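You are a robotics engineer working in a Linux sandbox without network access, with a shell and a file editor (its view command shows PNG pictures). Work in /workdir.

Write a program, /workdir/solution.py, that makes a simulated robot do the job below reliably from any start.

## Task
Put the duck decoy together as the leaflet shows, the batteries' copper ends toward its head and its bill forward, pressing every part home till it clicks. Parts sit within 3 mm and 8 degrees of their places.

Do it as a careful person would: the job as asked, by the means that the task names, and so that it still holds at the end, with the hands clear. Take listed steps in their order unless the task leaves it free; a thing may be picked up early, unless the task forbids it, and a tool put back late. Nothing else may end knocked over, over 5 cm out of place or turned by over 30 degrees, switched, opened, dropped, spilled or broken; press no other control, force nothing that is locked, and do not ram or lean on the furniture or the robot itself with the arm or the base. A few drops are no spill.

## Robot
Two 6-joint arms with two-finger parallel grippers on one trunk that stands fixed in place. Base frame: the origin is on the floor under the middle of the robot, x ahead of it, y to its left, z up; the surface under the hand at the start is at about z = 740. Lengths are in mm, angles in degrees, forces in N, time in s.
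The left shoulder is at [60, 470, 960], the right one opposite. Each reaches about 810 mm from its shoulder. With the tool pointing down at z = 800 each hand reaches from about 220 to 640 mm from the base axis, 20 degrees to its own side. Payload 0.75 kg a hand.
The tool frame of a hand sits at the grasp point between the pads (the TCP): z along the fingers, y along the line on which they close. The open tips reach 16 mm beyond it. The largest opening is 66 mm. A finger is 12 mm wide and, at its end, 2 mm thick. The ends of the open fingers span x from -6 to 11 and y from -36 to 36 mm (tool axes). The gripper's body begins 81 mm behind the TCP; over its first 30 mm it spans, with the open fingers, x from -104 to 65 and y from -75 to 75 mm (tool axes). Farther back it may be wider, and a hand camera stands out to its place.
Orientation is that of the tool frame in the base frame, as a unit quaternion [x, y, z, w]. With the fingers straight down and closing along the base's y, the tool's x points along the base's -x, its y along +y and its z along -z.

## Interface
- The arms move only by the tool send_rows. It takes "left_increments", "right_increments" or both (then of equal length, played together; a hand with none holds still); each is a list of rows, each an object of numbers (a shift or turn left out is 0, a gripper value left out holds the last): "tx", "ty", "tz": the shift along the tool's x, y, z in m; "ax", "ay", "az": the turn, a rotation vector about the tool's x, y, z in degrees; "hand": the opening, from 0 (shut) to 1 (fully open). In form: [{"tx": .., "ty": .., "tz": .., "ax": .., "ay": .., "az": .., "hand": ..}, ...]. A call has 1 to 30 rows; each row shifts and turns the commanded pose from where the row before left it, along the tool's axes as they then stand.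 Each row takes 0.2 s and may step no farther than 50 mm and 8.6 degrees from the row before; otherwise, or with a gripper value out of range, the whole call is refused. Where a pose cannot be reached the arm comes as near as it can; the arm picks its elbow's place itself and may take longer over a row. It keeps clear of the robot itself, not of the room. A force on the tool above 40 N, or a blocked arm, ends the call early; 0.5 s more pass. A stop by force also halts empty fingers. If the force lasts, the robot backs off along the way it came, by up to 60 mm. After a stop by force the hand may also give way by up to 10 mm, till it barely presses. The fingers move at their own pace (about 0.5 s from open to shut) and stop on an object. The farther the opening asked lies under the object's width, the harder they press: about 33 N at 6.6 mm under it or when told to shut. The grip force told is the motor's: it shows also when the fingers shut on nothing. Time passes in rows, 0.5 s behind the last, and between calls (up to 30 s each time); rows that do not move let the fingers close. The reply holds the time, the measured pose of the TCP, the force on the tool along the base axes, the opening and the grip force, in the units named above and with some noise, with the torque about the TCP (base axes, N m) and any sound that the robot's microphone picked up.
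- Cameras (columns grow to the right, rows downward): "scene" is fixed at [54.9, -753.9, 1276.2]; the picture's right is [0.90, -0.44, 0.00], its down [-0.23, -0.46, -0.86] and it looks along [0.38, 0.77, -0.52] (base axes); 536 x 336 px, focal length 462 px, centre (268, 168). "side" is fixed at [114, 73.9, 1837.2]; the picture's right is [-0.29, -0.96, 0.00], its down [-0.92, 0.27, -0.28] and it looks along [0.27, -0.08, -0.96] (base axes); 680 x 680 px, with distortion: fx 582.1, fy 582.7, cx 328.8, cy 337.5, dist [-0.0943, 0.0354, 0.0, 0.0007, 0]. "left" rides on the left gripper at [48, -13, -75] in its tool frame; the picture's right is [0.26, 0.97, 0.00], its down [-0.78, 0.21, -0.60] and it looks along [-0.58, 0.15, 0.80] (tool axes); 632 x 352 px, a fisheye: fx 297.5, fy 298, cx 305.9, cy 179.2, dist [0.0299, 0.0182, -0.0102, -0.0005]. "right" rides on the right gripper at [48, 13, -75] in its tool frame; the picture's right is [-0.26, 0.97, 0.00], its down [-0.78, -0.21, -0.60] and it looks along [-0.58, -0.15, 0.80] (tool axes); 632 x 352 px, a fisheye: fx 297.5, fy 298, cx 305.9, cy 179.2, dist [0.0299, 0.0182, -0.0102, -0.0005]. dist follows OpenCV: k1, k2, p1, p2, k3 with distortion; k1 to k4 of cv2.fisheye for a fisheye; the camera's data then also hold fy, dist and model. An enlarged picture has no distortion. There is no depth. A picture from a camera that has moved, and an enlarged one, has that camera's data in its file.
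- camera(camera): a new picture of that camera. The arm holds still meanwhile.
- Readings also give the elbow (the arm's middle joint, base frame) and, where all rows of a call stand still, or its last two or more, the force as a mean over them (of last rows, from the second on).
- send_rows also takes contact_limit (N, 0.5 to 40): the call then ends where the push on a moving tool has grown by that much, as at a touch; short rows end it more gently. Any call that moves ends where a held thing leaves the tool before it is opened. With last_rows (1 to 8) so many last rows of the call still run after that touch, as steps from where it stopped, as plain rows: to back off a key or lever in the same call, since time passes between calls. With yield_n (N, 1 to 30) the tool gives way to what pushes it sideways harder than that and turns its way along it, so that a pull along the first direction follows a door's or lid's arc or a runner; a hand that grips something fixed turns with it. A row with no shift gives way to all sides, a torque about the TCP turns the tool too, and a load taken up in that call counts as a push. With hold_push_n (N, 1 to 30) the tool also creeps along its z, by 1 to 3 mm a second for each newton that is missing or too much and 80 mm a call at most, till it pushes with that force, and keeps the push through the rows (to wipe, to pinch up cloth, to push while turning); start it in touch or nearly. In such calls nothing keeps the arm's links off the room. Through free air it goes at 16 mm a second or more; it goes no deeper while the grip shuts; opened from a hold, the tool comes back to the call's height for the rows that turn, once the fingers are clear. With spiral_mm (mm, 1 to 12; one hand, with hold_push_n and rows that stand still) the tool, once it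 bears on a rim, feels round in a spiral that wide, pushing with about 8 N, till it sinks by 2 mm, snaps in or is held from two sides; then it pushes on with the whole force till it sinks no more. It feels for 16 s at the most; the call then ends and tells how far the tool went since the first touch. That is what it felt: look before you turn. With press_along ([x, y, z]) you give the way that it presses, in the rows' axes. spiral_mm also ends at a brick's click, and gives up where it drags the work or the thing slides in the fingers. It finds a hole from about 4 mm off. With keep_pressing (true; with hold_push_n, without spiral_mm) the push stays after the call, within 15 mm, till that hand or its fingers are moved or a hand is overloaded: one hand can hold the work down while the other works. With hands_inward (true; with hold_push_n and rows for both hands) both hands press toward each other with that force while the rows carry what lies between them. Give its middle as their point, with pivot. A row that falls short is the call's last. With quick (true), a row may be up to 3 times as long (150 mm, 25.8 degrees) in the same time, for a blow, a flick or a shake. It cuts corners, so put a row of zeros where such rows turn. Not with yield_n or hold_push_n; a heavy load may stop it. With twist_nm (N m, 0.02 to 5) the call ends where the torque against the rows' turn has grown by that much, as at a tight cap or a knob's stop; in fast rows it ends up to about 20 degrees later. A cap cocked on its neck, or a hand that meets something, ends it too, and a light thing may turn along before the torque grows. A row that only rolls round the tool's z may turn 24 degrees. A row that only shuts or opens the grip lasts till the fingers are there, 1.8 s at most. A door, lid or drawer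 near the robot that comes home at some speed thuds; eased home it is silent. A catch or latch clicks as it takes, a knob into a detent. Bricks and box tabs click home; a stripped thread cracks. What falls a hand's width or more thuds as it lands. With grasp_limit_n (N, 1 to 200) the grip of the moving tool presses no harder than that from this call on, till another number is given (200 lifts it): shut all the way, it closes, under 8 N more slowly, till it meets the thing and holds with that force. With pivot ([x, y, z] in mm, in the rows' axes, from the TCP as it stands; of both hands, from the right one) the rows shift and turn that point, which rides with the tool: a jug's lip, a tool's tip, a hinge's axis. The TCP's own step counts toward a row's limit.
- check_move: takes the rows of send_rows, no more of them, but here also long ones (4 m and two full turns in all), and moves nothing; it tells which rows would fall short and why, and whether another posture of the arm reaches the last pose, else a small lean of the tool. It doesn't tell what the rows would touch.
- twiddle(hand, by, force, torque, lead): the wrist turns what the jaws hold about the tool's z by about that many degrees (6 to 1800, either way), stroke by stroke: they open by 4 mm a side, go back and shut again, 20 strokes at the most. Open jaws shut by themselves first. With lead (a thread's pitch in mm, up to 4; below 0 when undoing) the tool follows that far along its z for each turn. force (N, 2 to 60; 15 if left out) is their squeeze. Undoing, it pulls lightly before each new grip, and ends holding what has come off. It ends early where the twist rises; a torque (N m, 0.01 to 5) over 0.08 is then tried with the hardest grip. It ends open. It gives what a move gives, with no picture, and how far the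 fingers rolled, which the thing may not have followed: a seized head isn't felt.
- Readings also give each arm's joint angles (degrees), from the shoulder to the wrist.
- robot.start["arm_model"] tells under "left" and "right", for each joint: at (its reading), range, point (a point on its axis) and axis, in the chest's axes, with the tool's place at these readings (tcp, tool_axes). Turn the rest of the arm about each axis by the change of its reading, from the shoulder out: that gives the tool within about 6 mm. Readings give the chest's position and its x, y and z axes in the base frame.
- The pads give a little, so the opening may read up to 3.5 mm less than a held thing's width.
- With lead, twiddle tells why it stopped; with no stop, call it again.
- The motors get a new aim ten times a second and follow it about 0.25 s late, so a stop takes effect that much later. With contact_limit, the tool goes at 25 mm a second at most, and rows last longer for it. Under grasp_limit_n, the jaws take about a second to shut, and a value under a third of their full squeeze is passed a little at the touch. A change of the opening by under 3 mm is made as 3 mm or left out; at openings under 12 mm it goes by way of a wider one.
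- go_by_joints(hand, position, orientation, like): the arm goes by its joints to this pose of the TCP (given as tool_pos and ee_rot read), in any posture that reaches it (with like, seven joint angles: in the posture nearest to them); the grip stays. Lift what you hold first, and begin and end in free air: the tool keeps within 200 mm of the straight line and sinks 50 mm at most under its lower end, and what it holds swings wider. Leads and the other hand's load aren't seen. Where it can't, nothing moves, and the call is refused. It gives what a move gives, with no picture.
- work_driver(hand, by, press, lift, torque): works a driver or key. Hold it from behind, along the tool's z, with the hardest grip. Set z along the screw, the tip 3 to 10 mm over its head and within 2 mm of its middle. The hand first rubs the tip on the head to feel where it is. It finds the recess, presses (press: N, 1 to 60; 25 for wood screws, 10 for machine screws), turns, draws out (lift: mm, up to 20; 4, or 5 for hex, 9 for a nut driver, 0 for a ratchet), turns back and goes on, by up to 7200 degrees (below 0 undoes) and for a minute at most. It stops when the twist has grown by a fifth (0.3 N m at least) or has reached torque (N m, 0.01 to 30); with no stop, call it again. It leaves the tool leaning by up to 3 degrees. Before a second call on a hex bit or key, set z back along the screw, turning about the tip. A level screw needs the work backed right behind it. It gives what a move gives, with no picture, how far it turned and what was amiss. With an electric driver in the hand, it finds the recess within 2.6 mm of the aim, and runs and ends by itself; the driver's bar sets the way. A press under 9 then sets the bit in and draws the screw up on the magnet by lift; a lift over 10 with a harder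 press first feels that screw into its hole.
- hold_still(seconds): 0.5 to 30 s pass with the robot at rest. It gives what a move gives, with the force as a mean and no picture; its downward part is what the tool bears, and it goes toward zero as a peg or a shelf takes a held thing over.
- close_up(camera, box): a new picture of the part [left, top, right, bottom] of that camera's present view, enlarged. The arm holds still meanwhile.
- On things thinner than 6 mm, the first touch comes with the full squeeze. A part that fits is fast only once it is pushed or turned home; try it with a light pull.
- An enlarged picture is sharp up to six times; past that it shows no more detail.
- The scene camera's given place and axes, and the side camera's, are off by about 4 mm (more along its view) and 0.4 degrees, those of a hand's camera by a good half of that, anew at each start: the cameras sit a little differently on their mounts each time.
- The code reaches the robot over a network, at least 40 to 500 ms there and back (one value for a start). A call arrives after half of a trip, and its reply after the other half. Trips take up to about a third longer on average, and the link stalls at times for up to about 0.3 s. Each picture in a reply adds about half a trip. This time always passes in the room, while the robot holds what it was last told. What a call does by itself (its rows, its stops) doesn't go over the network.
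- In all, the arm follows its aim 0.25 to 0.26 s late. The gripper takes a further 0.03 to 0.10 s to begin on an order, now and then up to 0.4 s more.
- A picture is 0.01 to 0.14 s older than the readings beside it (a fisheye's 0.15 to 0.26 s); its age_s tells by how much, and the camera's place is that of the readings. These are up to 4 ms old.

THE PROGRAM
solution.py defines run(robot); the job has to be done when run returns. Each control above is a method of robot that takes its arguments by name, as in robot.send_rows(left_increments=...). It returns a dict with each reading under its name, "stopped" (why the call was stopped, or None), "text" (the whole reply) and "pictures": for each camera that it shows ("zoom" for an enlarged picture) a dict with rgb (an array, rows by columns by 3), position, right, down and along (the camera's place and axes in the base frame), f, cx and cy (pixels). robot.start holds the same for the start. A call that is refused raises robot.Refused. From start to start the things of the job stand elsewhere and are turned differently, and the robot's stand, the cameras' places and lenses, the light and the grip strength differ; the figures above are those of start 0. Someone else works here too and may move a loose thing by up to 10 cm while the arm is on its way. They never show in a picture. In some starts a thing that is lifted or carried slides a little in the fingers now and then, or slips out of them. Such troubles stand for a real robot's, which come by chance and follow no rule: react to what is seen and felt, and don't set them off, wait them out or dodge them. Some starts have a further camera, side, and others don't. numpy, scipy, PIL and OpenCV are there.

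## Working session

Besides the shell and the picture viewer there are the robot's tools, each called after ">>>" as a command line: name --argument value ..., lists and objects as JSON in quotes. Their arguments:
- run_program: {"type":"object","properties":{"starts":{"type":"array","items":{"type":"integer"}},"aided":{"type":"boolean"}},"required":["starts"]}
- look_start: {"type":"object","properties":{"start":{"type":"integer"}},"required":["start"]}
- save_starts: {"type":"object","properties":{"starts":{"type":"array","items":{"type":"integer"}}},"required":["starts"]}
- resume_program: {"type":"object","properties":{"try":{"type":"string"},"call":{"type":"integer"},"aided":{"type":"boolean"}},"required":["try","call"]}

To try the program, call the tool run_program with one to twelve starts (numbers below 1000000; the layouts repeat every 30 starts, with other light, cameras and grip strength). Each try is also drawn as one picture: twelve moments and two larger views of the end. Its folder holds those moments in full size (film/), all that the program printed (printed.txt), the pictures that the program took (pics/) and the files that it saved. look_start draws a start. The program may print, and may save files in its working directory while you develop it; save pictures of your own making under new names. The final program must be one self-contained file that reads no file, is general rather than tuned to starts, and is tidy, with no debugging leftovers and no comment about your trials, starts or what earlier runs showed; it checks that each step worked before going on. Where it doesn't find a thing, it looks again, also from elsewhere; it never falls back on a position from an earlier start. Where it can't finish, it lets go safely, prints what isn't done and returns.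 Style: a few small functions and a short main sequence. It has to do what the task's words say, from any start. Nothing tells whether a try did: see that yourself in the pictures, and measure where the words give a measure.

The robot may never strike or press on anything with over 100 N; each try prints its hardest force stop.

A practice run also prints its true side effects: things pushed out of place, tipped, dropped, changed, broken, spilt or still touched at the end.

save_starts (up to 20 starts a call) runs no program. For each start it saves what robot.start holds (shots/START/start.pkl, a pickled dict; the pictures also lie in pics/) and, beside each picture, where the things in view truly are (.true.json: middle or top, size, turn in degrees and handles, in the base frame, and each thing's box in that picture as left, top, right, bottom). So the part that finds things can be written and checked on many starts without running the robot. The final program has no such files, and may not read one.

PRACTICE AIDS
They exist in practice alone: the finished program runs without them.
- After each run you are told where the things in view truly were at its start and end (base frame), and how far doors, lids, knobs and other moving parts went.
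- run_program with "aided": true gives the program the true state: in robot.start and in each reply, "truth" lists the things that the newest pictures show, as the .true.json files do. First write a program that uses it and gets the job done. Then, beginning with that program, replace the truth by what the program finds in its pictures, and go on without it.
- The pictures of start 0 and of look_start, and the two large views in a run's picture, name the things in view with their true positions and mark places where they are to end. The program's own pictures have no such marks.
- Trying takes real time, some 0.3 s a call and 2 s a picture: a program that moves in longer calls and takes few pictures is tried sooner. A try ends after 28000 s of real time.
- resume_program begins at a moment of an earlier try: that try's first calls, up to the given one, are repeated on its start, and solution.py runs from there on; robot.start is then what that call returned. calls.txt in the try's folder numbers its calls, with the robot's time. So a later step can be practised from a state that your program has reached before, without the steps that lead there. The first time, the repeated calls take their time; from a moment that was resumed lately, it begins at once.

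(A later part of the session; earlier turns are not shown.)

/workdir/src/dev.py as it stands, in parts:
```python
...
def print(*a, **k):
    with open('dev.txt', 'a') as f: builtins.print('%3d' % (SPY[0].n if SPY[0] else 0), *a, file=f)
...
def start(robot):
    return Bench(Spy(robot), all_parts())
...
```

```bash
cd /workdir; sed -n 900,1290p solution.py
```

```text
    holds += grasps([shift(46, 0, 34.4) @ turn(y=14) @ turn(x=side * roll) @ F
                     for side in (1, -1) for roll in (70, 90, 110) for F in FAN], 6, 15, False, 10)
    return Part("head", HEAD, GREEN, holds, [turn(x=87), turn(x=-87)], Place(shift(107, 0, 1.8), UP, 16, 36), top=62.3)


def wing(side):
    """The leaflet shows the left wing (side 1) brown side up, and the right one white side up."""
    hub = [shift(y=19) @ turn(y=roll) @ turn(x=pitch) @ turn(z=90)
           for roll in range(0, 360, 15) for pitch in (-30, -15, 0, 15) if abs(roll % 180 - 90) > 20]
    blade = [shift(x, 100) @ turn(y=np.sign(x) * 90) @ turn(z=90) @ F for x in (-26, 26) for F in FAN]
    seat = Place(shift(37.2, side * 72.4, -41.8) @ turn(x=90 - side * 90), np.array([0, side, 0.]), 17, 36)
    holds = grasps(hub, 9, 15) + grasps([F for F in hub if abs(F[2, 2]) > .9], 5, 15) + grasps(blade, 8, 4, False)
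    return Part("wing", WING, PAPER, holds, [turn(), turn(y=180)], seat, side=side)


# ---------------------------------------------------------------- planning: which hand takes a part how

BACK = 60  # the hand comes at a part, and leaves it, from this far along its fingers
Step = namedtuple("Step", "cost arm grasp place")
NO_STEP, COST = Step(np.inf, None, None, None), attrgetter("cost")
LEANS = [shift(z=12) @ turn(x=angle) @ shift(z=-13) for angle in (-12, 12)]
HANDOVER = 13  # the cost of changing hands


def seat_of(bench, part):
    return part.seat._replace(pose=bench.duck @ part.seat.pose, out=bench.duck[:3, :3] @ part.seat.out)


def strain(spare, room):
    """The cost of coming near the joints' limits and near things."""
    return max(12 - spare, 0) ** 2 / 16 + 12 / room - 1.5 if spare > 2 and room > .5 else np.inf


def step_at(bench, part, arm, grasp, place, slack=0.):
    """The cheapest way, among the part's twins, to take or leave it at a place with this grasp."""
    T = place.pose @ part.twins @ grasp.tool
    away = shift(*place.out * place.clear) @ T if place.clear else T @ shift(z=-BACK)
    ways = np.array([T @ shift(z=-back) for back in np.linspace(0, BACK, 5)] + [away])
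    spare, best = arm.spare(ways).min(0) + 2 * slack, NO_STEP
    for k in np.flatnonzero(T[:, 2, 2] < .3):
        room = 8
        for q, share in zip(arm.joints(ways[:, k]) if spare[k] > 2 else [], (1, 1, 2, 2, 2, 2)):
            if strain(spare[k], room) < best.cost:
                free = bench.room(arm.points(q, grasp.width + PLAY), part, limit=8 * share)
                room = min(room, free / share + slack)
        if strain(spare[k], room) < best.cost:
            room = bench.room(carry(away[k] @ inv(grasp.tool), part.shape.skin()), part, limit=room)
        if strain(spare[k], room) < best.cost:
            best = Step(strain(spare[k], room), arm, grasp, place._replace(pose=place.pose @ part.twins[k]))
    return best


def taking(bench, part, arm, grasp, slack):
    """The step that takes the part up with this grasp; where there is no room for it, the hand leans to a side."""
    step = step_at(bench, part, arm, grasp, part.place, slack)
    if step.cost > 8 and not part.place.mouth:
        leaning = [grasp._replace(tool=grasp.tool @ lean, lean=lean) for lean in LEANS]
        other = min((step_at(bench, part, arm, g, part.place, slack) for g in leaning), key=COST)
        step = min(step, other._replace(cost=other.cost + 8), key=COST)
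    return step


def between_hands(first, second):
    """How near two hands come to each other while one takes a part over from the other, with these grasps."""
    room = 8 * (first.tool[:3, 2] @ second.tool[:3, 2] < .2)
    for back, play in ((0, 0), (0, PLAY), (8, PLAY), (20, PLAY), (BACK, PLAY)):
        for stays, goes in ((first, second), (second, first)):
            if room > 2:
                points = carry(goes.tool @ shift(z=-back), hand_points(goes.width + play))
                room = hand_shape(stays.width).distance(stays.tool, points, room)
    return room


def beside(part, hold, taker, grasp):
    """The step, as yet without a place, by which a hand takes the part with a twin of this grasp next to a hold."""
    options = [grasp._replace(tool=twin @ grasp.tool) for twin in part.twins]
    return min((Step(strain(99, between_hands(hold, g) - 1.5), taker, g, None) for g in options), key=COST)


def meeting(bench, part, giver, hold, step, spots):
    """The same step at the best of these poses in the air: easy to reach, low, and not over the duck."""
    hands = [(arm, g.tool @ shift(z=-back)) for arm, g in ((giver, hold), step[1:3]) for back in (0, BACK)]
    spare = np.min([arm.spare(spots @ T) for arm, T in hands], axis=0)
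    _, aside, height = carry(inv(bench.duck), spots[:, :3] @ np.r_[part.shape.middle, 1]).T
    liked = np.argsort(height / 12 - np.minimum(abs(aside), 150) / 15 - np.minimum(spare, 22))
    for k in liked[spare[liked] > 8][:12]:
        postures = [(arm, arm.joints(spots[k] @ T)) for arm, T in hands]
        forearms = {arm: arm.body(q, 0)[:1] for arm, q in postures}
        points = carry(spots[k], part.shape.skin())
        if all(bench.room(np.r_[arm.points(q, WIDEST), points], part, besides=forearms[bench.other(arm)]) >= 30
               for arm, q in postures):
            return step._replace(cost=step.cost + strain(spare[k], 8), place=Place(spots[k]))
    return NO_STEP


def air_spots(bench, part, count=4000):
    """Poses of the part in the air between the two shoulders."""
    spots = np.tile(np.eye(4), (count, 1, 1))
    spots[:, :3, :3] = Rotation.from_quat(bench.random.normal(size=(count, 4))).as_matrix()
    spots[:, :3, 3] = bench.random.uniform([340, -180, RIM - 30], [480, 180, RIM + 240], (count, 3))
    return spots @ shift(*-part.shape.middle)


def hold_of(arm):
    return Grasp(inv(arm.held[1]), round(arm.width + 1), arm.held[0].firm)


def plan(bench, part, slack=0.):
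    """The steps that bring the part to its seat: taking it unless it is held, changing hands, and fitting it.

    They are the cheapest way through a graph of the hands' grasps, from node n (lying) to n + 1 (fitted). A change of
    hands is worked out only when that way uses it. The more has gone wrong with the part, the more the grasps vary.
    """
    held = [(arm, hold_of(arm)) for arm in bench.arms if arm.held]
    hands, seat, spots = list(product(bench.arms, part.grasps)) + held, seat_of(bench, part), air_spots(bench, part)
    n, steps, sides = len(hands), {}, np.array([arm.side for arm, _ in hands])
    costs = np.pad(np.where(sides[:, None] != sides, HANDOVER + 2., np.inf), (0, 2), constant_values=np.inf)
    for k, (arm, grasp) in enumerate(hands):
        steps[n, k] = NO_STEP if held else taking(bench, part, arm, grasp, slack)
        leeway = max(slack, k >= n - len(held))
        steps[k, n + 1] = step_at(bench, part, arm, grasp, seat, leeway) if grasp.firm else NO_STEP
        costs[n, k], costs[k, n + 1] = steps[n, k].cost + 1, steps[k, n + 1].cost + 1
    risks = np.r_[[grasp.risk for _, grasp in hands] + bench.random.uniform(0, 3 * part.misses, n), 0, 0]
    while True:
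        graph = csgraph_from_dense(costs + risks, np.inf)
        before = dijkstra(graph, indices=n - len(held), return_predecessors=True)[1]
        chain = [n + 1]
        while before[chain[0]] >= 0:
            chain.insert(0, before[chain[0]])
        links = list(zip(chain, chain[1:]))
        vague = [link for link in links if not steps.get(link, NO_STEP).place]
        if not vague:
            return [steps[link] for link in links]
        a, b = vague[0]
        if (a, b) in steps:
            found = {b: meeting(bench, part, *hands[a], steps[a, b], spots)}
        else:
            found = {b: beside(part, hands[a][1], *hands[b]) for b in np.flatnonzero(sides != sides[a])}
        for b, step in found.items():
            steps[a, b], costs[a, b] = step, step.cost + HANDOVER + (step.place is None)


# ---------------------------------------------------------------- finding the parts

ON_TABLE = [8, 8, 2, 4, 4, 10]  # how far off a guess at a lying part may be
# Where a dropped part may catch, in the duck's frame: in or on its body, and in the crack at the table's right end.
DUCK_TOP = np.array([(-80, -40, -35), (110, 40, 10)])
CRACK = [np.array([(x, -485, TABLE - 25), (x + 180, -470, TABLE - 5)]) for x in (-150, 30)]


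def table_grid(bench):
    x, y = np.mgrid[-200:380:4, -450:480:4]
    return carry(bench.duck, np.stack([x, y, 0 * x + TABLE + 14], axis=-1))


def seen_cells(view, grid):
    return cv2.erode(np.uint8(view.shows(grid.reshape(-1, 3))).reshape(grid.shape[:2]), np.ones((3, 3))) > 0


def blobs(bench, view, part):
    """The points over the table where the view shows a patch of the part's colour and size."""
    grid = table_grid(bench)
    seen = seen_cells(view, grid) & ((grid[..., 1] - bench.duck[1, 3]) * part.side >= 0)
    if not seen.any():
        return []
    colour = view.colours(grid)
    strength = np.clip((colour - np.median(colour[seen], axis=0)) @ part.tint, 0, 25 / part.shape.radius) * seen
    xx, xy, yy = (gaussian_filter(strength, part.shape.radius / 12, order=d) for d in ((2, 0), (1, 1), (0, 2)))
    roundness = -(xx + yy) - np.hypot(xx - yy, 2 * xy)
    peaks = (roundness == cv2.dilate(roundness, np.ones((11, 11)))) & (roundness > roundness.max() / 5)
    return grid[peaks][np.argsort(-roundness[peaks])[:5]]


def shown(view, shape, T):
    """The share of a shape that lies open to the view."""
    return 0. if T is None else view.shows(carry(T, shape.skin())).mean()


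def has_room(bench, part, T):
    """Whether the part can lie at this pose without reaching deep into something else."""
    skin, middle = carry(T, part.shape.skin()), carry(T, [part.shape.middle])
    return all(shape.distance(at, skin, 0) > -8 and shape.distance(at, middle, 2) > 1 for shape, at in bench.things())


def by_label(shape, views, T):
    """The pose T; but the receiver, alike on four sides, is turned where T has its label on a plain yellow one."""
    if shape is not RECEIVER:
        return T
    case = best_fit(CASE, views[:1], [T] + search(CASE, views[0], [T], 8), [3] * 6, NEAR)
    sides, plain = np.array([turn(x=angle) for angle in range(0, 360, 90)]), np.array([-.5, 0, -.1, 0])
    for view, (k, side) in product(views, enumerate(case.pose @ sides)):
        spots = carry(side, box((-2, 0, 2), (-6.5, -4, 4, 6.5), [12.5]))
        if case.share > .7 and unit(view.eye - spots[0]) @ side[:3, 2] > .2:
            plain[k] += np.mean(view.shows(spots) * np.where(view.colours(spots[None]) @ [1, 0, -1] > .35, 1, -.2))
    return T @ sides[plain.argmin()]


def recognise(bench, part, views, point, radius):
    """The match in the first view for the part lying within radius of a point; all views have a say in it."""
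    guesses = [shift(*point[:2], bench.table) @ turn(z=yaw) @ rest for rest in part.rests for yaw in range(0, 360, 10)]
    matches = [fit(part.shape, views[:1], T, ON_TABLE) for T in search(part.shape, views[0], guesses, radius, 10, True)]
    match = max(matches, default=Match(None),
                key=lambda m: m.score + sum(fit(part.shape, [v], m.pose, [3] * 6).score for v in views[1:]))
    if part.shape is RECEIVER and match.count:
        return fit(RECEIVER, views[:1], by_label(RECEIVER, views, match.pose), ON_TABLE)
    return match


def inspect(bench, part, view, point):
    """Looks at what may be the part from near by, till it is plain how it lies; tells whether it is the part."""
    views, radius, toward = [view], part.shape.radius, np.zeros(3)
    match = recognise(bench, part, views, point, 10 + radius / 2)
    if match.share < .75 or shown(view, part.shape, match.pose) < .45:
        return False
    for _ in range(4):
        if part.shape is RECEIVER:  # only its label tells which way round it is
            toward = unit((match.pose[:3, 2] + bench.random.normal(0, .1, 3)) * [1, 1, 0])
            plain = any(unit(v.eye - match.pose[:3, 3]) @ match.pose[:3, 2] > .25 for v in views[:-1])
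        else:
            plain = match.least > .75 and shown(views[0], part.shape, match.pose) > .8
            plain = plain and (len(views) > 1 or part.lost_at is None)
        point = carry(match.pose, part.shape.middle)
        near = None if plain else bench.view_of(point, radius + 40, (170 + radius, 230 + radius), [part], toward)
        if near is None:
            break
        views.insert(0, near)
        match = recognise(bench, part, views, point, 15)
        if match.share < .65 or match.least < .4 and shown(near, part.shape, match.pose) > .8:
            return False
    if (plain or len(views) > 1) and match.least > .6 and has_room(bench, part, match.pose):
        part.place = Place(match.pose)
    return bool(part.place)


def find_leaflet(bench):
    """Finds where the leaflet stands; till then the arms keep out of every place where it may stand."""
    guesses = [bench.duck @ shift(185, y, TABLE) @ turn(z=yaw) for y in (-70, 0, 70) for yaw in range(-12, 13, 3)]
    views = []
    for y in (200, -200) * 3:
        views += filter(None, [bench.view_of(carry(bench.duck, (140, y, TABLE)), 240, (350, 440))])
        found = [T for view in views for T in search(LEAFLET, view, guesses, 70, 2, level=True)]
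        found = [T @ shift(y=along) for T in found for along in range(-60, 61, 15)]
        match = best_fit(LEAFLET, views, found, [10, 10, 1, .2, .3, 4], (20, 14, 10))
        if len(views) > 1 and match.share > .7 and match.count > 150:
            bench.leaflet = match.pose
            return


def survey(bench, parts, count=30):
    """Looks at what has been seen least of the table, first where one was lost; tells whether these parts are found."""
    grid = table_grid(bench)

    def around(point, radius):
        return np.exp(-np.sum((grid - point)[..., :2] ** 2, axis=2) / radius ** 2)

    unseen = .05 + around(carry(bench.duck, (30, -270, 0)), 250) + around(carry(bench.duck, (30, 270, 0)), 250)
    unseen += sum(20 * around(part.lost_at, 100) for part in parts if part.lost_at is not None)
    for shape, T in bench.things()[:2]:
        unseen *= 1 - .9 * shape.hides(T, T[:3, 3] + 1000 * UP, grid.reshape(-1, 3)).reshape(unseen.shape)
    for _ in range(count):
        target = grid.reshape(-1, 3)[gaussian_filter(unseen, 14, mode="constant").argmax()]
        unseen *= 1 - .6 * around(target, 90)
        view = bench.view_of(target, 240, (330, 440))
        if view:
            unseen *= 1 - .85 * cv2.erode(np.float32(seen_cells(view, grid)), np.ones((9, 9)))
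            for part in sorted(parts, key=lambda p: -p.shape.radius):
                view.covers = bench.things()
                if part.place is None:
                    any(inspect(bench, part, view, point) for point in blobs(bench, view, part))
        if all(part.place for part in parts):
            return True
    return False


def duck_in(bench, view, covers):
    """The match for the duck in a view, where these things and the parts may cover it."""
    view.covers = bench.things()[2:] + covers
    match = fit(DUCK, [view], bench.duck, [1.5, 1.5, 1, .2, .2, .3], (10, 5, 3))
    view.covers = bench.things()
    return match


def tie(bench, view, covers):
    """Corrects the view's place by the duck in it, if enough of the duck shows; tells whether it does."""
    duck = duck_in(bench, view, covers)
    shows = duck.share > .6 and duck.count > 28
    view.place(bench.duck @ inv(duck.pose) if shows else np.eye(4))
    return shows


def any_way_round(bench, part, views, low, high):
    """Matches for the part lying any way round within these bounds in the duck's frame, the best first."""
    shape, random, matches = part.shape, bench.random, []
    guesses = [bench.duck @ shift(*random.uniform(low, high)) @ turn(z=random.uniform(0, 360))
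               @ turn(*random.normal(0, tilt, 2)) @ part.rests[k % len(part.rests)]
               for k, tilt in product(range(800), (12, 60))]
    for view in views:
        view.covers = []
        found = search(shape, view, guesses, 15 + shape.radius, 30)
        view.covers = bench.things()
        found = [fit(shape, [view], T, [8, 8, 12, 10, 10, 10], WIDE) for T in found]
        for match in sorted(found, key=lambda m: -m.score)[:5]:
            ray = unit(carry(match.pose, shape.middle) - view.eye)
            matches += [fit(shape, views, shift(*ray * far) @ match.pose, [6] * 6, NEAR) for far in range(-24, 25, 8)]
    return sorted(matches, key=lambda m: -m.score)


def search_in(bench, part, low, high):
    """Looks from fore and aft for a part that has fallen in between these bounds; it must hide the duck behind it."""
    target, radius = carry(bench.duck, (low + high) / 2), np.linalg.norm(high - low) / 2 + 40
    views = [bench.view_of(target, radius, (300, 380), toward=np.array([x, 0, 1.2])) for x in (.6, -.6)]
    views = [view for view in views if view]
    for view in views:
        tie(bench, view, [])

    def showing_through(T):
        return sum(duck_in(bench, view, []).score - duck_in(bench, view, [(part.shape, T)]).score for view in views)

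    for match in any_way_round(bench, part, views, low, high):
        if (match.share > .62 and match.least > .45 and match.count > 50 and has_room(bench, part, match.pose)
                and showing_through(match.pose) < 5):
            sunk = max(bench.table - carry(match.pose, part.shape.points)[:, 2].min(), 0)
            part.place = Place(by_label(part.shape, views, match.pose), UP, 0, BACK + sunk / 2)
            break
    return bool(part.place)


def find_again(bench, part):
    """Looks for a missing part on the table, on the duck and in the crack, again and again from other places."""
    over_duck = part.lost_at is not None and np.all(
        abs(carry(inv(bench.duck), part.lost_at) - [20, 0, 300]) < [140, 70, 340])
    return any(count and survey(bench, [part], count) or search_in(bench, part, *DUCK_TOP)
               or count > 4 and part.shape is HEAD and any(search_in(bench, part, *bounds) for bounds in CRACK)
               for count in (0 if over_duck else 3, 4, 8, 30))


# ---------------------------------------------------------------- taking and fitting the parts

def look_again(bench, arm, part, place):
    """The part's pose from where the hand is now, or None if it is not about at that place."""
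    shape, other = part.shape, bench.other(arm)
    covers = bench.things(part) + other.body(other.q, other.width)
    view = arm.look(carry(place.pose, shape.middle), shape.radius + 25, covers)
    if other.held:
        match = best_fit(shape, [view], [place.pose] + search(shape, view, [place.pose], 6), [2] * 6, NEAR)
    else:
        span = 10 if place.mouth else 2
        guesses = [nudge(place.pose, np.r_[0, 0, 0, place.out * 6 * k]) for k in range(-span, span + 1)]
        guesses = [place.pose] + search(shape, view, guesses, 25, span, level=True)
        match = best_fit(shape, [view], guesses, np.r_[4, 4, 2, 3 + 3 * np.abs(place.out)])
    match = widen(shape, [view], place.pose, match)
    return by_label(shape, [view], match.pose) if match.share > (.5 if other.held else .55) else None


def swings(tool, grip):
    """The poses that a held part takes as it swings between the pads."""
    return [tool @ turn(y=angle) @ grip for angle in range(-48, 49, 8)]


def look_in_hand(arm, sure=False):
    """Finds how the part sits in the fingers, where it may have slid; gives the view.

    With sure, its pose is known from before, and changes only for a clearly better one.
    """
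    part, grip = arm.held
    if arm.empty:
        raise Trouble(f"the {part.name} slipped out of the fingers")
    view = arm.look(arm.tool[:3, 3], 75)
    T, axes = by_label(part.shape, [view], arm.tool @ grip), arm.tool[:3, :3]
    grip = inv(arm.tool) @ T
    match = fit(part.shape, [view], T, [.3] * 6 if sure else [2, 1, 2, 3, 4, 3], (4, 3) if sure else NEAR, axes)
    guesses = [T] + search(part.shape, view, swings(arm.tool, grip), 12)
    slid = best_fit(part.shape, [view], guesses, [4, 1, 4, 2, 6, 2], NEAR, axes)
    match = widen(part.shape, [view], T, better(match, slid))
    arm.held = part, inv(arm.tool) @ (match.pose if match.share > .55 else T)
    return view


def opening(bench, part, arm, q, width):
    """How far the jaws can open round a part of this width, at these joint angles."""
    other = bench.other(arm)
    return width + max(play for play in (PLAY, 12, 16) if play == PLAY or bench.room(
        arm.points(q, width + play), part, besides=other.body(other.q, other.width)) > 3)


def reach_for(bench, part, arm, grasp, place):
    """Brings the hand to the part by a last look at it, and gives the part's pose.

    Shut fingers, which come to press on a part in its seat, go on even if the look does not make it out.
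    """
    giver = bench.other(bench.use(arm))
```

```bash
cd /workdir; sed -n 1290,1630p solution.py
```

```text
    giver = bench.other(bench.use(arm))
    arm.grip(grasp.width and opening(bench, part, arm, arm.joints(place.pose @ grasp.tool), grasp.width))
    bench.travel(arm, arm.joints(place.pose @ grasp.tool @ shift(z=-BACK)))
    seen = look_again(bench, arm, part, place)
    if seen is None and grasp.width:
        if part.place:
            part.forget(place.pose)
        raise Trouble(f"the {part.name} is not where it should be")
    seen = place.pose if seen is None else seen
    part.place, T = part.place and place._replace(pose=seen), seen @ grasp.tool
    if np.any(apart(T, place.pose @ grasp.tool) > [8, 12]) or arm.spare(T) < 0:
        giver.held = giver.held and (part, inv(giver.tool) @ seen)
        raise Trouble(f"the {part.name} is not as it was seen before")
    arm.settle(T @ shift(z=-18), T[:3, 2], 1.5)
    arm.straight(T, 9)
    return seen


def back_off(arm):
    """Draws the hand back, at first gently; fingers that have got stuck are opened wider."""
    start = arm.tool
    for _ in range(3):
        arm.straight(start @ shift(z=-9), 9)
        if apart(arm.tool, start)[0] > 3:
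            break
        arm.grip(arm.width + PLAY)
    arm.straight(start @ shift(z=-BACK))


def close_on(part, arm, grasp, seen):
    """Shuts the fingers on the part at this pose."""
    arm.grip(0)
    if not max(grasp.width - 6, EMPTY) < arm.width < grasp.width + 5:
        arm.grip(grasp.width + PLAY)
        back_off(arm)
        if part.place and not part.place.mouth:
            part.forget(seen)
        raise Trouble(f"the fingers missed the {part.name}")
    off = gap(inv(arm.tool) @ seen @ grasp.tool, np.eye(4)) * [1, 0, 1, 0, 1, 0]
    arm.held, arm.clicked = (part, nudge(grasp.lean, off) @ inv(grasp.tool)), False
    part.firm, part.misses_at_grasp = grasp.firm, part.misses


def lift(arm):
    """Takes the held part out of its place."""
    part = arm.held[0]
    if part.place:
        place, part.place = part.place, None
        arm.straight(shift(*place.out * place.clear) @ arm.tool if place.clear else arm.tool @ shift(z=-BACK))


def let_go(bench, arm):
    """Opens the hand as far as there is room, and draws it back."""
    part, arm.held = arm.held[0], None
    arm.grip(opening(bench, part, arm, arm.q, arm.width + 1))
    back_off(arm)


def take(bench, part, arm, grasp, place):
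    """Takes the part up from where it lies."""
    close_on(part, arm, grasp, reach_for(bench, part, arm, grasp, place))
    lift(arm)
    look_in_hand(arm)


def hand_over(bench, part, arm, grasp, place):
    """Takes the part out of the other hand."""
    giver = bench.use(bench.other(arm))
    bench.travel(giver, giver.joints(place.pose @ inv(giver.held[1])))
    look_in_hand(giver)
    place = Place(giver.tool @ giver.held[1])
    if between_hands(hold_of(giver), grasp) < 1 or arm.spare(place.pose @ grasp.tool @ shift(z=-BACK)) < 0:
        raise Trouble(f"the {part.name} has slid in the fingers")
    close_on(part, arm, grasp, reach_for(bench, part, arm, grasp, place))
    let_go(bench, giver)
    bench.refresh()
    look_in_hand(arm)


def take_aim(bench, arm, place):
    """Finds how the held part stands over its seat, if possible in two views that show the duck with it."""
    part, own = arm.held[0], look_in_hand(arm, True)
    shape, tool, hand = part.shape, arm.tool, arm.body(arm.q, arm.width)
    target, tied, loose = place.pose[:3, 3] + place.out * place.clear / 2, [], []
    (tied if tie(bench, own, arm.load()) else loose).append(own)
    for toward in np.array([(0, arm.side, 0), (-1, 0, 0), (1, 0, 0)]):
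        view = len(tied) < 2 and (bench.view_of(target, 85, (170, 250), toward=toward)
                                  or bench.view_of(target, 85, (250, 420), toward=toward))
        if view:
            (tied if tie(bench, view, hand + arm.load()) else loose).insert(0, view)
            view.covers += hand
    views, T = sorted((tied + loose)[:2], key=lambda view: view is own), own.tool @ arm.held[1]
    near = best_fit(shape, views, [T] + search(shape, views[0], [T], 8), [2, 2, 2, 3, 3, 3], NEAR)
    swung = best_fit(shape, views, search(shape, views[0], swings(own.tool, arm.held[1]), 12), [4] * 6, NEAR)
    match = widen(shape, views, T, better(near, swung))
    arm.held = part, inv(tool) @ (match.pose if match.share > .5 else T)
    bench.use(arm)


def press(arm, grip, place, limit):
    """Pushes a part into its seat harder and harder till it clicks, and then eases off.

    Bare fingers tend to slide off to a side, and so they also push against their drift.
    """
    start, aside = pose(place.pose[:3, :3], (arm.tool @ grip)[:3, 3]), np.zeros(3)

    def drift():
        way = gap(arm.tool @ grip, start)[:3]
        return way - place.out * (way @ place.out)

    def push(force):
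        T = pose(start[:3, :3], (arm.tool @ grip)[:3, 3] - drift())
        stopped = arm.lean(T @ inv(grip), T[:3, 3], force)
        return stopped

    for force in range(8, limit + 1, 6):
        aside = np.clip(aside - .8 * drift(), -.25 * force, .25 * force) * (not arm.held)
        if push(aside - force * place.out):
            return
        if arm.clicked or gap(arm.tool @ grip, place.pose)[:3] @ place.out < -7:
            break
    push(-place.out * (0 if arm.clicked else 4))


def poking(bench, part):
    """The best step for pressing the part home with the shut fingers."""
    steps = [step_at(bench, part, *hand, part.place) for hand in product(bench.arms, part.pokes)]
    return min((step for step in steps if step.arm), key=lambda step: step.cost + step.grasp.risk, default=NO_STEP)


def poke(bench, part, arm, grasp, place):
    """Presses a part that lies in its seat home with the shut fingers, but not a head whose bill points aside."""
    arm.clicked = False
    seen = reach_for(bench, part, arm, grasp, place)
    if not arm.clicked and (part.shape is not HEAD or abs(gap(seen, bench.duck)[5]) < 4.5):
        press(arm, inv(arm.tool) @ seen, place._replace(pose=seen), 50)
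    part.home |= arm.clicked
    back_off(arm)


def over(arm, place, height):
    """The tool's pose with the held part so far out of its seat."""
    return shift(*place.out * height) @ place.pose @ inv(arm.held[1])


def short_of(arm, place, aside=6):
    """How far the held part is out of its seat; endlessly far if it has gone past it on a side."""
    way = (arm.tool @ arm.held[1] - place.pose)[:3, 3]
    return way @ place.out if np.linalg.norm(np.cross(way, place.out)) < aside else np.inf


def sink(arm, place):
    """Lowers the held part into its seat, feeling for it if it catches; tells whether it is past the mouth."""
    def inside():
        return arm.clicked or short_of(arm, place) < place.mouth - 3.5

    for depth in np.linspace(place.mouth - 6, -2.5, place.mouth // 6 + 1):
        arm.straight(over(arm, place, depth), 5)
        if arm.clicked or not inside():
            break
    for _ in range(0 if arm.held[0].shape is BATTERY else 2):  # a battery would tip
        if short_of(arm, place) < place.mouth + 3 and not inside():
            arm.feel(-place.out, 8)
    return inside()


def thread(arm, place):
    """Feels a hub all the way onto its peg, where it would jam if just pushed; tells whether it is on."""
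    height = place.mouth - 6
    for _ in range(4):
        arm.straight(over(arm, place, height), 5)
        arm.feel(-place.out, 8)
        height = short_of(arm, place, 10)
        if arm.clicked or not 2.5 < height < place.clear:
            break
    return arm.clicked or abs(height) < 6


def insert(bench, part, arm, place):
    """Puts the held part into its seat and presses it home."""
    bench.travel(bench.use(arm), arm.joints(over(arm, place, place.clear)))
    take_aim(bench, arm, place)
    seated = over(arm, place, 0)
    if arm.spare(seated) < 0 or bench.room(arm.points(arm.joints(seated), arm.width)) < -1.5:
        raise Trouble(f"the {part.name} has slid in the fingers")
    arm.settle(over(arm, place, place.mouth + 4), place.out, 1.)
    part.place = place
    if (thread if part.shape is WING else sink)(arm, place) and not arm.clicked:
        press(arm, arm.held[1], place, 20 if poking(bench, part).arm else 44 if part.pokes else 32)
        slide = max(-short_of(arm, place, np.inf), 0)
        arm.held = part, inv(arm.tool) @ shift(*place.out * slide) @ arm.tool @ arm.held[1]
    if not (arm.clicked or part.pokes and short_of(arm, place) < min(place.mouth - 3.5, 9)):
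        raise Trouble(f"the {part.name} caught on its way in")
    leave(bench, part, arm)


def leave(bench, part, arm):
    """Lets go of a part in its seat; if it has not clicked yet, presses it from above."""
    part.place, part.home = part.place._replace(pose=arm.tool @ arm.held[1]), arm.clicked
    let_go(bench, arm)
    part.home = arm.clicked
    step = NO_STEP if part.home else poking(bench, part)
    if step.arm:
        poke(bench, part, *step[1:])
    if not part.home:
        raise Trouble(f"the {part.name} has not clicked")


def secure(bench):
    """If a fitted part has been heard coming loose, presses them all once more till it clicks again."""
    fitted = [part for part in bench.parts if part.home]
    for part in fitted:
        if sum(arm.clicks for arm in bench.arms) < len(fitted) and part.pokes:
            step = poking(bench, part)
            if step.arm:
                poke(bench, part, *step[1:])


def set_down(bench, arm):
    """Lays what the hand holds on a free part of the table, as flat as the grasp allows."""
    part, grip = arm.held
    skin = carry(grip, part.shape.skin())
    for height, _ in product((26, 40, 120), range(2000)):
        x, y, yaw, heading, slant = bench.random.uniform([-130, -380, 0, 0, 0], [90, 380, 360, 360, 90])
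        T = bench.duck @ shift(x, y) @ turn(z=heading) @ turn(y=180 - slant) @ turn(z=yaw)
        T = shift(z=bench.table + 2 - carry(T, skin)[:, 2].min()) @ T
        stops = np.array([shift(z=BACK) @ T, T, T @ shift(z=-BACK)])
        if carry(T @ grip, part.shape.middle)[2] > bench.table + height or arm.spare(stops).min() <= 5:
            continue
        points = np.vstack([carry(T, skin)] + [arm.points(q, arm.width + PLAY) for q in arm.joints(stops)])
        raised = np.maximum(points, [-np.inf, -np.inf, bench.table + 15])
        if points[:, 2].min() > bench.table + 1 and bench.room(raised) > 14:
            bench.travel(bench.use(arm), arm.joints(stops[0]))
            arm.straight(T, 9)
            break
    lose(bench, arm)


def lose(bench, arm):
    """Opens the hand; where its part lies then has to be seen."""
    arm.held[0].forget(arm.tool)
    let_go(bench, arm)


def recover(bench, part):
    """Gets the hands free after a step that went wrong."""
    bench.refresh()
    for arm in bench.arms:
        if arm.held and arm.empty:
            lose(bench, arm)
        elif arm.held and arm.clicked:
            leave(bench, part, arm)
        elif arm.held:
            lift(arm)
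        elif bench.clearance(arm, arm.q) < bench.clearance(arm, arm.joints(arm.tool @ shift(z=-BACK)), 8):
            back_off(arm)


def advance(bench, part):
    """Does the next step on the part's way to its seat; if the present grasp leads nowhere, lays the part down."""
    holder = next((arm for arm in bench.arms if arm.held), None)
    if not (holder or part.place or find_again(bench, part)):
        raise GiveUp(f"the {part.name} is not in sight")
    hopeless = holder and part.misses > part.misses_at_grasp + 3
    steps = not hopeless and (plan(bench, part) or plan(bench, part, 1) or part.misses and plan(bench, part, 3))
    if steps:
        if len(steps) == 1:
            insert(bench, part, holder, steps[0].place)
        else:
            (hand_over if holder else take)(bench, part, *steps[0][1:])
    elif holder:
        set_down(bench, holder)
    else:
        part.forget(part.place.pose)
        raise Trouble(f"no hand can take the {part.name} from where it seems to lie")


def install(bench, part):
    """Works on the part, step by step, till it is home."""
    for _ in range(40):
        attempt(bench, recover, bench, part)
        if part.home:
            return
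        part.misses += not attempt(bench, advance, bench, part)
    raise GiveUp(f"the {part.name} does not go home")


# ---------------------------------------------------------------- the job

def attempt(bench, step, *args, tries=1):
    """Runs a step till it gets through without trouble; tells whether it did."""
    for _ in range(tries):
        try:
            step(*args)
            return True
        except (Trouble, bench.robot.Refused) as trouble:
            print(trouble)
    return False


def get_bearings(bench):
    """Finds the duck, learns the arms' errors on it, and finds the leaflet and the parts."""
    if not attempt(bench, bench.find_duck, tries=3):
        raise GiveUp("the duck's body is not found")
    for arm in bench.arms:
        if not attempt(bench, bench.learn_arm, arm, tries=3):
            raise GiveUp(f"the {arm.name} arm cannot be calibrated")
    attempt(bench, find_leaflet, bench, tries=3)
    attempt(bench, survey, bench, bench.parts, tries=3)


def clear_hands(bench):
    """Lays down what is still held, and takes both arms away."""
    for arm in bench.arms:
        if arm.held:
            lift(arm)
            set_down(bench, arm)
    for arm in bench.arms:
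        bench.park(arm)


def all_parts():
    """In the leaflet's order."""
    return [battery(41.4, .08), battery(-11.5), receiver(), hatch(), head(), wing(1), wing(-1)]


def run(robot):
    bench = Bench(robot, all_parts())
    try:
        get_bearings(bench)
        for part in bench.parts:
            install(bench, part)
            attempt(bench, secure, bench, tries=3)
    except GiveUp as reason:
        print(reason)
    attempt(bench, clear_hands, bench, tries=3)
    missing = [part.name for part in bench.parts if not part.home]
    print("Not fitted: " + ", ".join(missing) if missing else "The decoy is put together.")
```

```bash
cd /workdir; awk 'NR>=290 && NR<=345' runs/046_start126/calls.txt | cut -c1-200 | paste - - - ; ls runs/046_start126/pics | tr '\n' ' '; cat src/x5.py src/dev.py src/build.sh src/final.sh w/slips.py
```

```text
290 672.5 s close_up	291 678.3 s go_by_joints	292 682.2 s send_rows
293 683.2 s go_by_joints	294 687.3 s send_rows	295 687.6 s close_up
296 688.8 s go_by_joints	297 693.0 s send_rows	298 693.3 s close_up
299 699.9 s go_by_joints	300 703.5 s send_rows	301 703.8 s close_up
302 709.3 s go_by_joints	303 711.5 s send_rows	304 711.8 s close_up
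305 716.8 s go_by_joints	306 719.0 s send_rows	307 719.2 s close_up
308 724.1 s go_by_joints	309 728.4 s send_rows	310 729.4 s go_by_joints
311 733.3 s send_rows	312 733.6 s close_up	313 738.5 s go_by_joints
314 740.7 s send_rows	315 741.0 s close_up	316 745.8 s go_by_joints
317 750.3 s send_rows	318 751.4 s go_by_joints	319 754.3 s send_rows
320 754.6 s close_up	321 759.5 s go_by_joints	322 762.1 s send_rows
323 762.4 s close_up	324 767.4 s go_by_joints	325 770.4 s send_rows
326 771.5 s go_by_joints	327 775.2 s send_rows	328 775.5 s close_up
329 780.3 s go_by_joints	330 784.0 s send_rows	331 785.0 s go_by_joints
332 789.3 s send_rows	333 789.6 s close_up	334 790.8 s go_by_joints
335 793.2 s send_rows	336 793.5 s close_up	337 799.5 s go_by_joints
338 801.3 s send_rows	339 801.6 s close_up	340 806.9 s go_by_joints
341 808.5 s send_rows	342 808.9 s close_up	343 814.1 s go_by_joints
344 815.5 s send_rows	345 815.8 s close_up	
000_left.json 000_left.png 000_right.json 000_right.png 000_scene.json 000_scene.png 000_side.json 000_side.png 002_right.json 002_right.png 005_left.json 005_left.png 011_zoom.json 011_zoom.png 017_zoom.json 017_zoom.png 021_zoom.json 021_zoom.png 026_zoom.json 026_zoom.png 032_zoom.json 032_zoom.png 036_zoom.json 036_zoom.png 040_zoom.json 040_zoom.png 043_zoom.json 043_zoom.png 052_zoom.json 052_zoom.png 056_zoom.json 056_zoom.png 060_zoom.json 060_zoom.png 064_zoom.json 064_zoom.png 069_zoom.json 069_zoom.png 074_zoom.json 074_zoom.png 078_zoom.json 078_zoom.png 082_zoom.json 082_zoom.png 085_zoom.json 085_zoom.png 090_zoom.json 090_zoom.png 094_zoom.json 094_zoom.png 100_zoom.json 100_zoom.png 103_zoom.json 103_zoom.png 107_zoom.json 107_zoom.png 113_zoom.json 113_zoom.png 117_zoom.json 117_zoom.png 121_zoom.json 121_zoom.png 129_zoom.json 129_zoom.png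 135_zoom.json 135_zoom.png 142_zoom.json 142_zoom.png 146_zoom.json 146_zoom.png 155_zoom.json 155_zoom.png 163_zoom.json 163_zoom.png 166_zoom.json 166_zoom.png 192_zoom.json 192_zoom.png 198_zoom.json 198_zoom.png 204_zoom.json 204_zoom.png 209_zoom.json 209_zoom.png 220_zoom.json 220_zoom.png 227_zoom.json 227_zoom.png 230_zoom.json 230_zoom.png 252_zoom.json 252_zoom.png 257_zoom.json 257_zoom.png 262_zoom.json 262_zoom.png 267_zoom.json 267_zoom.png 275_zoom.json 275_zoom.png 283_zoom.json 283_zoom.png 287_zoom.json 287_zoom.png 299_zoom.json 299_zoom.png 312_zoom.json 312_zoom.png 316_zoom.json 316_zoom.png 319_zoom.json 319_zoom.png 324_zoom.json 324_zoom.png 330_zoom.json 330_zoom.png 335_zoom.json 335_zoom.png 340_zoom.json 340_zoom.png 344_zoom.json 344_zoom.png 347_zoom.json 347_zoom.png 350_zoom.json 350_zoom.png 353_zoom.json 353_zoom.png 359_zoom.json 359_zoom.png 362_zoom.json 362_zoom.png 367_zoom.json 367_zoom.png 370_zoom.json 370_zoom.png 376_zoom.json 376_zoom.png 381_zoom.json 381_zoom.png 384_zoom.json 384_zoom.png 387_zoom.json 387_zoom.png 390_zoom.json 390_zoom.png 393_zoom.json 393_zoom.png 399_zoom.json 399_zoom.png 402_zoom.json 402_zoom.png 407_zoom.json 407_zoom.png 410_zoom.json 410_zoom.png 416_zoom.json 416_zoom.png 421_zoom.json 421_zoom.png 424_zoom.json 424_zoom.png 427_zoom.json 427_zoom.png 431_zoom.json 431_zoom.png 434_zoom.json 434_zoom.png 439_zoom.json 439_zoom.png 442_zoom.json 442_zoom.png 447_zoom.json 447_zoom.png 453_zoom.json 453_zoom.png 456_zoom.json 456_zoom.png 461_zoom.json 461_zoom.png 466_zoom.json 466_zoom.png 472_zoom.json 472_zoom.png 477_zoom.json 477_zoom.png 482_zoom.json 482_zoom.png 487_zoom.json 487_zoom.png 493_zoom.json 493_zoom.png 498_zoom.json 498_zoom.png 503_zoom.json 503_zoom.png 506_zoom.json 506_zoom.png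 510_zoom.json 510_zoom.png 513_zoom.json 513_zoom.png 516_zoom.json 516_zoom.png BENCH = []
_run = run
def run(robot):
    try: _run(Spy(robot))
    except Exception: print(traceback.format_exc()); builtins.print('CRASH')
    finally:
        b = BENCH[0]; b.robot.save(); dump_views(b); builtins.print([p.name for p in b.parts if not p.home])


# ---------------------------------------------------------------- development only
import pickle, time
np.set_printoptions(precision=1, suppress=True, linewidth=220)
import builtins, sys, traceback
SPY = [None]
def print(*a, **k):
    with open('dev.txt', 'a') as f: builtins.print('%3d' % (SPY[0].n if SPY[0] else 0), *a, file=f)
class Spy:
    def __init__(s, robot):
        s.robot, s.start, s.Refused, s.log, s.n, s.t0, s.last = robot, robot.start, robot.Refused, [], 0, time.time(), robot.start
        s.truth = robot.start.get('truth'); SPY[0] = s
    def __getattr__(s, name):
        def call(**k):
            r = getattr(s.robot, name)(**k); s.n += 1
            d = {a: b for a, b in r.items() if a not in ('pictures',)}
            d['call'], d['args'], d['n'] = name, k, s.n
            s.log.append(d)
            if 'time_s' in r: s.last = r
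            if r.get('heard') or r.get('stopped'): print('      **', r.get('heard'), str(r.get('stopped'))[:70], [v for k, v in r.items() if 'since the first' in k])
            if r.get('truth'): s.truth = r['truth']
            return r
        return call
    def save(s):
        pickle.dump(s.log, open('log.pkl', 'wb')); print('calls', s.n, 'real %.0f s' % (time.time() - s.t0), 'robot', s.last['time_s'])
VIEWS = []
_look = Arm.look
def look(self, point, radius, covers=()):
    v = _look(self, point, radius, covers); v.n = self.robot.n; v.width = self.width; v.tag = TAG[0]; v.fits = {}
    VIEWS.append(dict(n=v.n, arm=v.arm.name, read=v.read, mount=v.arm.mount, f=v.f, centre=v.centre, width=v.width, tag=v.tag, fits=v.fits)); return v
Arm.look = look
TAG = ['']
_fit = fit
def fit(shape, views, *a, **k):
    m = _fit(shape, views, *a, **k)
    for v in views:
        if m.count and hasattr(v, 'n'):
            best = v.__dict__.setdefault('fits', {}); name = next(n for n in ('DUCK','HEAD','HATCH','WING','BATTERY','RECEIVER','LEAFLET','CASE') if globals()[n] is shape)
            if name not in best or m.score > best[name][1]: best[name] = (v.inward @ m.pose, m.score)
    return m
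def dump_views(bench, name='views.pkl'):
    pickle.dump(dict(duck=bench.duck, error={a.name: a.error for a in bench.arms},
        views=VIEWS), open(name, 'wb'))
def save_state(b, name):
    pickle.dump(dict(duck=b.duck, leaflet=b.leaflet, arms=[dict(error=a.error, aim=a.aim, trim=a.trim, held=a.held and (b.parts.index(a.held[0]), a.held[1])) for a in b.arms], n=b.robot.n,
        parts=[dict(place=p.place and tuple(p.place), home=p.home, firm=p.firm) for p in b.parts]), open(name + '.pkl', 'wb'))
    print('STATE', name, 'call', b.robot.n, 'time', b.robot.last['time_s'], 'real %.0f' % (time.time() - b.robot.t0))
def load_state(b, name):
    D = pickle.load(open(name, 'rb')); b.duck, b.leaflet = D['duck'], D.get('leaflet'); b.robot.n += D['n']
    for p, d in zip(b.parts, D['parts']):
        if 'place' in d: p.__dict__.update(d); p.place = p.place and Place(*p.place)
    for a, d in zip(b.arms, D['arms']):
        a.__dict__.update(d); a.held = a.held and (b.parts[a.held[0]], a.held[1])
def start(robot):
    return Bench(Spy(robot), all_parts())
def show(b):
    for p in b.parts: print(' ', p.name, p.place and gap(p.place.pose, b.duck))
def said(r):
    t = r['text']; return ' | '.join(l for l in t.split('\n') if not l.startswith(('left', 'right', 'chest', 'time_s', 'truth')))[:400]
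def tell(robot, name):
    return [(t['centre'], t['yaw'], t['tilt']) for t in robot.truth or [] if name in t['name']]
#!/bin/bash
cd /workdir/src
cat [a-j]_*.py > ../w/core.py
cat ../w/core.py dev.py $@ > ../solution.py
python3 -c "import sys;sys.path.insert(0,'/workdir');import solution"
#!/bin/bash
cd /workdir/src
cat [a-j]_*.py | grep -v '#dev$' > ../solution.py
python3 -c "import sys;sys.path.insert(0,'/workdir');import solution"; wc -l ../solution.py
import sys,glob,pickle,numpy as np,re
for t in sys.argv[1:]:
  for f in sorted(glob.glob(f'/workdir/runs/{t}_start*/log.pkl')):
    L=pickle.load(open(f,'rb'))
    dev=open(f.replace('log.pkl','dev.txt')).read().split('\n')
    for i,d in enumerate(L):
        if 'held thing left' in str(d.get('stopped')):
            side='left' if 'left_increments' in d['args'] else 'right'
            rows=d['args'].get(side+'_increments',[])
            m=re.search(r'row (\d+)',d['stopped']); k=int(m[1]) if m else 0
            r=rows[max(k-2,0)] if rows else {}
            sp=np.linalg.norm([r.get(a,0) for a in('tx','ty','tz')])*5000
            part=[l for l in dev if re.match(r' *\d+ (battery|receiver|hatch|head|wing) \d+',l) and int(l.split()[0])<=d['n']][-1]
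            nxt=[l for l in dev if re.match(r' *\d+ (battery|receiver|hatch|head|wing) \d+',l) and int(l.split()[0])>d['n']]
            p=np.array(d[side+'_tool_pos'])
            q=np.array(re.findall(r'\[([^\]]*)\]',nxt[0])[-1].split(),float) if nxt else None
            print(f.split('/')[3],d['n'],part.split()[1],side,'row',k,'/',len(rows),'v %.0f'%sp,'at',p.round(),'z',__import__('scipy.spatial.transform').spatial.transform.Rotation.from_quat(d[side+'_ee_rot']).as_matrix()[:,2].round(1),'->',q is not None and (q-p).round())
```

```bash
cd /workdir/w; python slips.py 036 037 038 039 042 044 045 2>&1 | cut -c1-200; cd ..; awk 'NR>=255 && NR<=292' runs/046_start126/calls.txt | cut -c1-200 | paste - - - 
```

```text
036_start73 299 hatch left row 8 / 10 v 43 at [589. 427. 816.] z [-0. -0. -1.] -> [ -0.   0. -73.]
036_start73 367 head right row 4 / 17 v 59 at [460. -58. 883.] z [-0.   0.2 -1. ] -> [  -3.   63. -126.]
037_start70 299 receiver left row 8 / 8 v 43 at [374.  92. 918.] z [-0.   0.1 -1. ] -> [ -1.   5. -70.]
037_start74 250 receiver left row 5 / 30 v 107 at [574. 400. 935.] z [-0.  -0.1 -1. ] -> [  11.  -37. -183.]
038_start80 297 receiver left row 23 / 23 v 104 at [413. -38. 972.] z [-0.  -0.9 -0.4] -> False
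038_start82 256 hatch left row 9 / 9 v 58 at [526. 113. 818.] z [-0.2 -0.4 -0.9] -> [ -1. -16. -74.]
038_start86 391 hatch left row 8 / 9 v 50 at [435. 357. 829.] z [-0.  -0.3 -1. ] -> [ -4.  -6. -84.]
038_start86 410 hatch left row 8 / 8 v 50 at [434. 350. 826.] z [-0. -0. -1.] -> [ -4.   2. -82.]
038_start87 94 battery right row 9 / 10 v 50 at [378. -91. 817.] z [ 0.1 -0.  -1. ] -> [-20.  -5. -67.]
038_start87 209 receiver left row 8 / 8 v 169 at [427. -60. 940.] z [ 0.1 -0.7 -0.7] -> [  99. -183. -192.]
039_start93 212 receiver right row 17 / 17 v 169 at [ 371. -104.  916.] z [-0.3  0.  -1. ] -> [ -8.   0. -70.]
042_start100 103 battery right row 7 / 8 v 51 at [ 478. -249.  800.] z [-0.4  0.8 -0.5] -> [-24.  47. -51.]
042_start100 122 battery right row 9 / 9 v 43 at [ 456. -204.  824.] z [-0.1 -0.1 -1. ] -> [ 19.  15. -75.]
042_start101 104 battery right row 8 / 9 v 156 at [389. -52. 888.] z [-0.4  0.8 -0.4] -> [ -75.  -74. -134.]
042_start123 320 head right row 10 / 11 v 43 at [ 483. -465.  796.] z [-0.7  0.1 -0.7] -> [ -6.   9. -41.]
042_start123 342 head right row 19 / 30 v 82 at [ 528. -301.  896.] z [ 0.2 -0.1 -1. ] -> [  14.   23. -139.]
042_start97 293 head right row 10 / 23 v 56 at [ 409. -315.  869.] z [ 0.6 -0.6 -0.5] -> False
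042_start98 269 hatch left row 4 / 17 v 187 at [556. 236. 894.] z [-0.  -0.5 -0.9] -> [ -20.   67. -155.]
042_start98 313 hatch left row 10 / 10 v 50 at [581. 277. 829.] z [-0.1 -0.5 -0.8] -> [-10.  -6. -89.]
044_start103 171 battery right row 9 / 10 v 43 at [ 376. -283.  822.] z [-0.  -0.1 -1. ] -> [  0.  -2. -70.]
044_start103 316 hatch left row 7 / 8 v 50 at [590. 430. 828.] z [ 0. -0. -1.] -> [ -2.   1. -84.]
044_start108 104 battery right row 7 / 29 v 72 at [ 389. -447.  946.] z [-0.  -0.1 -1. ] -> [ -18.  -18. -197.]
044_start108 278 hatch left row 11 / 30 v 80 at [443.  74. 906.] z [ 0.5  0.2 -0.9] -> [   7.   73. -162.]
045_start111 362 hatch left row 7 / 10 v 43 at [553. 637. 807.] z [ 0.1 -0.  -1. ] -> [ -6.  -3. -65.]
045_start111 383 hatch left row 10 / 10 v 43 at [553. 635. 828.] z [ 0. -0. -1.] -> [ -4.  -1. -86.]
045_start113 352 hatch left row 7 / 8 v 49 at [671. 483. 822.] z [ 0.2 -0.1 -1. ] -> [  7.   0. -78.]
045_start114 285 hatch left row 6 / 12 v 182 at [469. 177. 949.] z [-0. -0. -1.] -> [  19.   62. -204.]
045_start117 308 head right row 9 / 9 v 51 at [ 371. -168.  821.] z [ 0.1 -0.4 -0.9] -> [ -8.  12. -64.]
255 593.1 s hold_still	256 593.4 s close_up	257 595.1 s hold_still
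258 596.4 s go_by_joints	259 600.7 s send_rows	260 601.7 s go_by_joints
261 606.5 s send_rows	262 607.5 s go_by_joints	263 608.8 s hold_still
264 610.2 s send_rows	265 611.8 s send_rows	266 614.3 s send_rows
267 615.3 s go_by_joints	268 617.0 s send_rows	269 617.3 s close_up
270 618.5 s go_by_joints	271 621.5 s send_rows	272 621.8 s close_up
273 627.1 s go_by_joints	274 628.9 s send_rows	275 629.2 s close_up
276 634.1 s go_by_joints	277 638.4 s send_rows	278 639.4 s go_by_joints
279 643.2 s send_rows	280 643.5 s close_up	281 648.8 s go_by_joints
282 652.5 s send_rows	283 653.5 s go_by_joints	284 657.6 s send_rows
285 657.9 s close_up	286 663.2 s go_by_joints	287 667.3 s send_rows
288 668.3 s go_by_joints	289 672.2 s send_rows	290 672.5 s close_up
291 678.3 s go_by_joints	292 682.2 s send_rows	
```

```bash
cd /workdir; cp solution.py w/final_046.py; cat > solution.py <<'E'
def run(robot):
    print(robot.start["text"])
    for k in range(3):
        print(robot.hold_still(seconds=.5).get("heard"))
E
```

```text
(no output)
```

>>> resume_program --try "046_start126" --call 261

```text
start 126: the program ran to its end; ended at 611 s after 3 calls; force stops 0; side effects: none; picture: runs/047_start126/film.png
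truly, at the start (base frame, mm): decoy battery middle [480.0, -230.0, 753.0], turned -135.0 degrees; decoy battery middle [407.0, -306.0, 753.0], turned 170.0 degrees; remote receiver middle [506.0, 205.0, 747.0], turned -143.0 degrees; battery hatch middle [480.0, 323.0, 752.0], turned -116.0 degrees; duck head middle [473.0, -66.0, 759.0], turned -29.0 degrees; decoy wing middle [316.0, 340.0, 759.0], turned 0.0 degrees; decoy wing middle [316.0, -150.0, 759.0], turned -180.0 degrees; duck decoy leaflet middle [698.0, 164.0, 873.0], turned -88.0 degrees
truly, at the end (base frame, mm): decoy battery middle [463.0, 95.0, 849.0], turned 0.0 degrees; decoy battery middle [411.0, 95.0, 849.0], turned 1.0 degrees; remote receiver middle [-144.0, -136.0, 53.0], turned -146.0 degrees; battery hatch middle [480.0, 323.0, 752.0], turned -116.0 degrees; duck head middle [473.0, -66.0, 759.0], turned -29.0 degrees; decoy wing middle [316.0, 340.0, 759.0], turned 0.0 degrees; decoy wing middle [316.0, -150.0, 759.0], turned -180.0 degrees; brown fuse middle [323.0, -515.0, 762.0], turned 0.0 degrees; yellow fuse middle [363.0, -515.0, 762.0], turned 0.0 degrees; green fuse middle [403.0, -515.0, 762.0], turned 0.0 degrees; orange fuse middle [443.0, -515.0, 762.0], turned 0.0 degrees; duck decoy leaflet middle [698.0, 164.0, 873.0], turned -88.0 degrees; red fuse middle [483.0, -515.0, 762.0], turned 0.0 degrees; white fuse middle [523.0, -515.0, 762.0], turned 0.0 degrees; fuse block lid middle [550.0, -720.0, 767.0], turned -90.0 degrees
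time_s: 606.5
left_tool_pos: [339.6, 63.2, 933.6]
left_ee_rot: [0.164, 0.982, -0.068, -0.072]
left_force: [-0.3, -0.2, -2.0]
left_torque: [-0.1, -0.04, -0.02]
left_grip_width: 0.0
left_grip_force: 22.9
left_joint angles: [51.0, 30.0, 0.0, 71.6, 11.5, 79.6, 29.7]
left_elbow: [186.9, 312.8, 1189.9]
right_tool_pos: [262.9, -612.8, 1092.0]
right_ee_rot: [0.297, 0.955, -0.016, -0.015]
right_force: [1.9, -1.4, 0.1]
right_torque: [-0.01, -0.07, -0.02]
right_grip_width: 29.7
right_grip_force: 0.0
right_joint angles: [-33.4, -19.9, 0.0, 104.3, -2.2, 96.8, 0.9]
right_elbow: [21.0, -445.3, 1262.0]
left joints allow a turn about the tool's z of: [200.0, -140.0]
chest position: [0.0, -0.0, 960.2]
chest axes: [[1.0, 0.0, 0.0], [0.0, 1.0, 0.0], [0.0, 0.0, 1.0]]
heard: thud
stopped in row 20 (left hand): the held thing left the tool; the commanded pose is now the measured one
thud, thud
None
None
```

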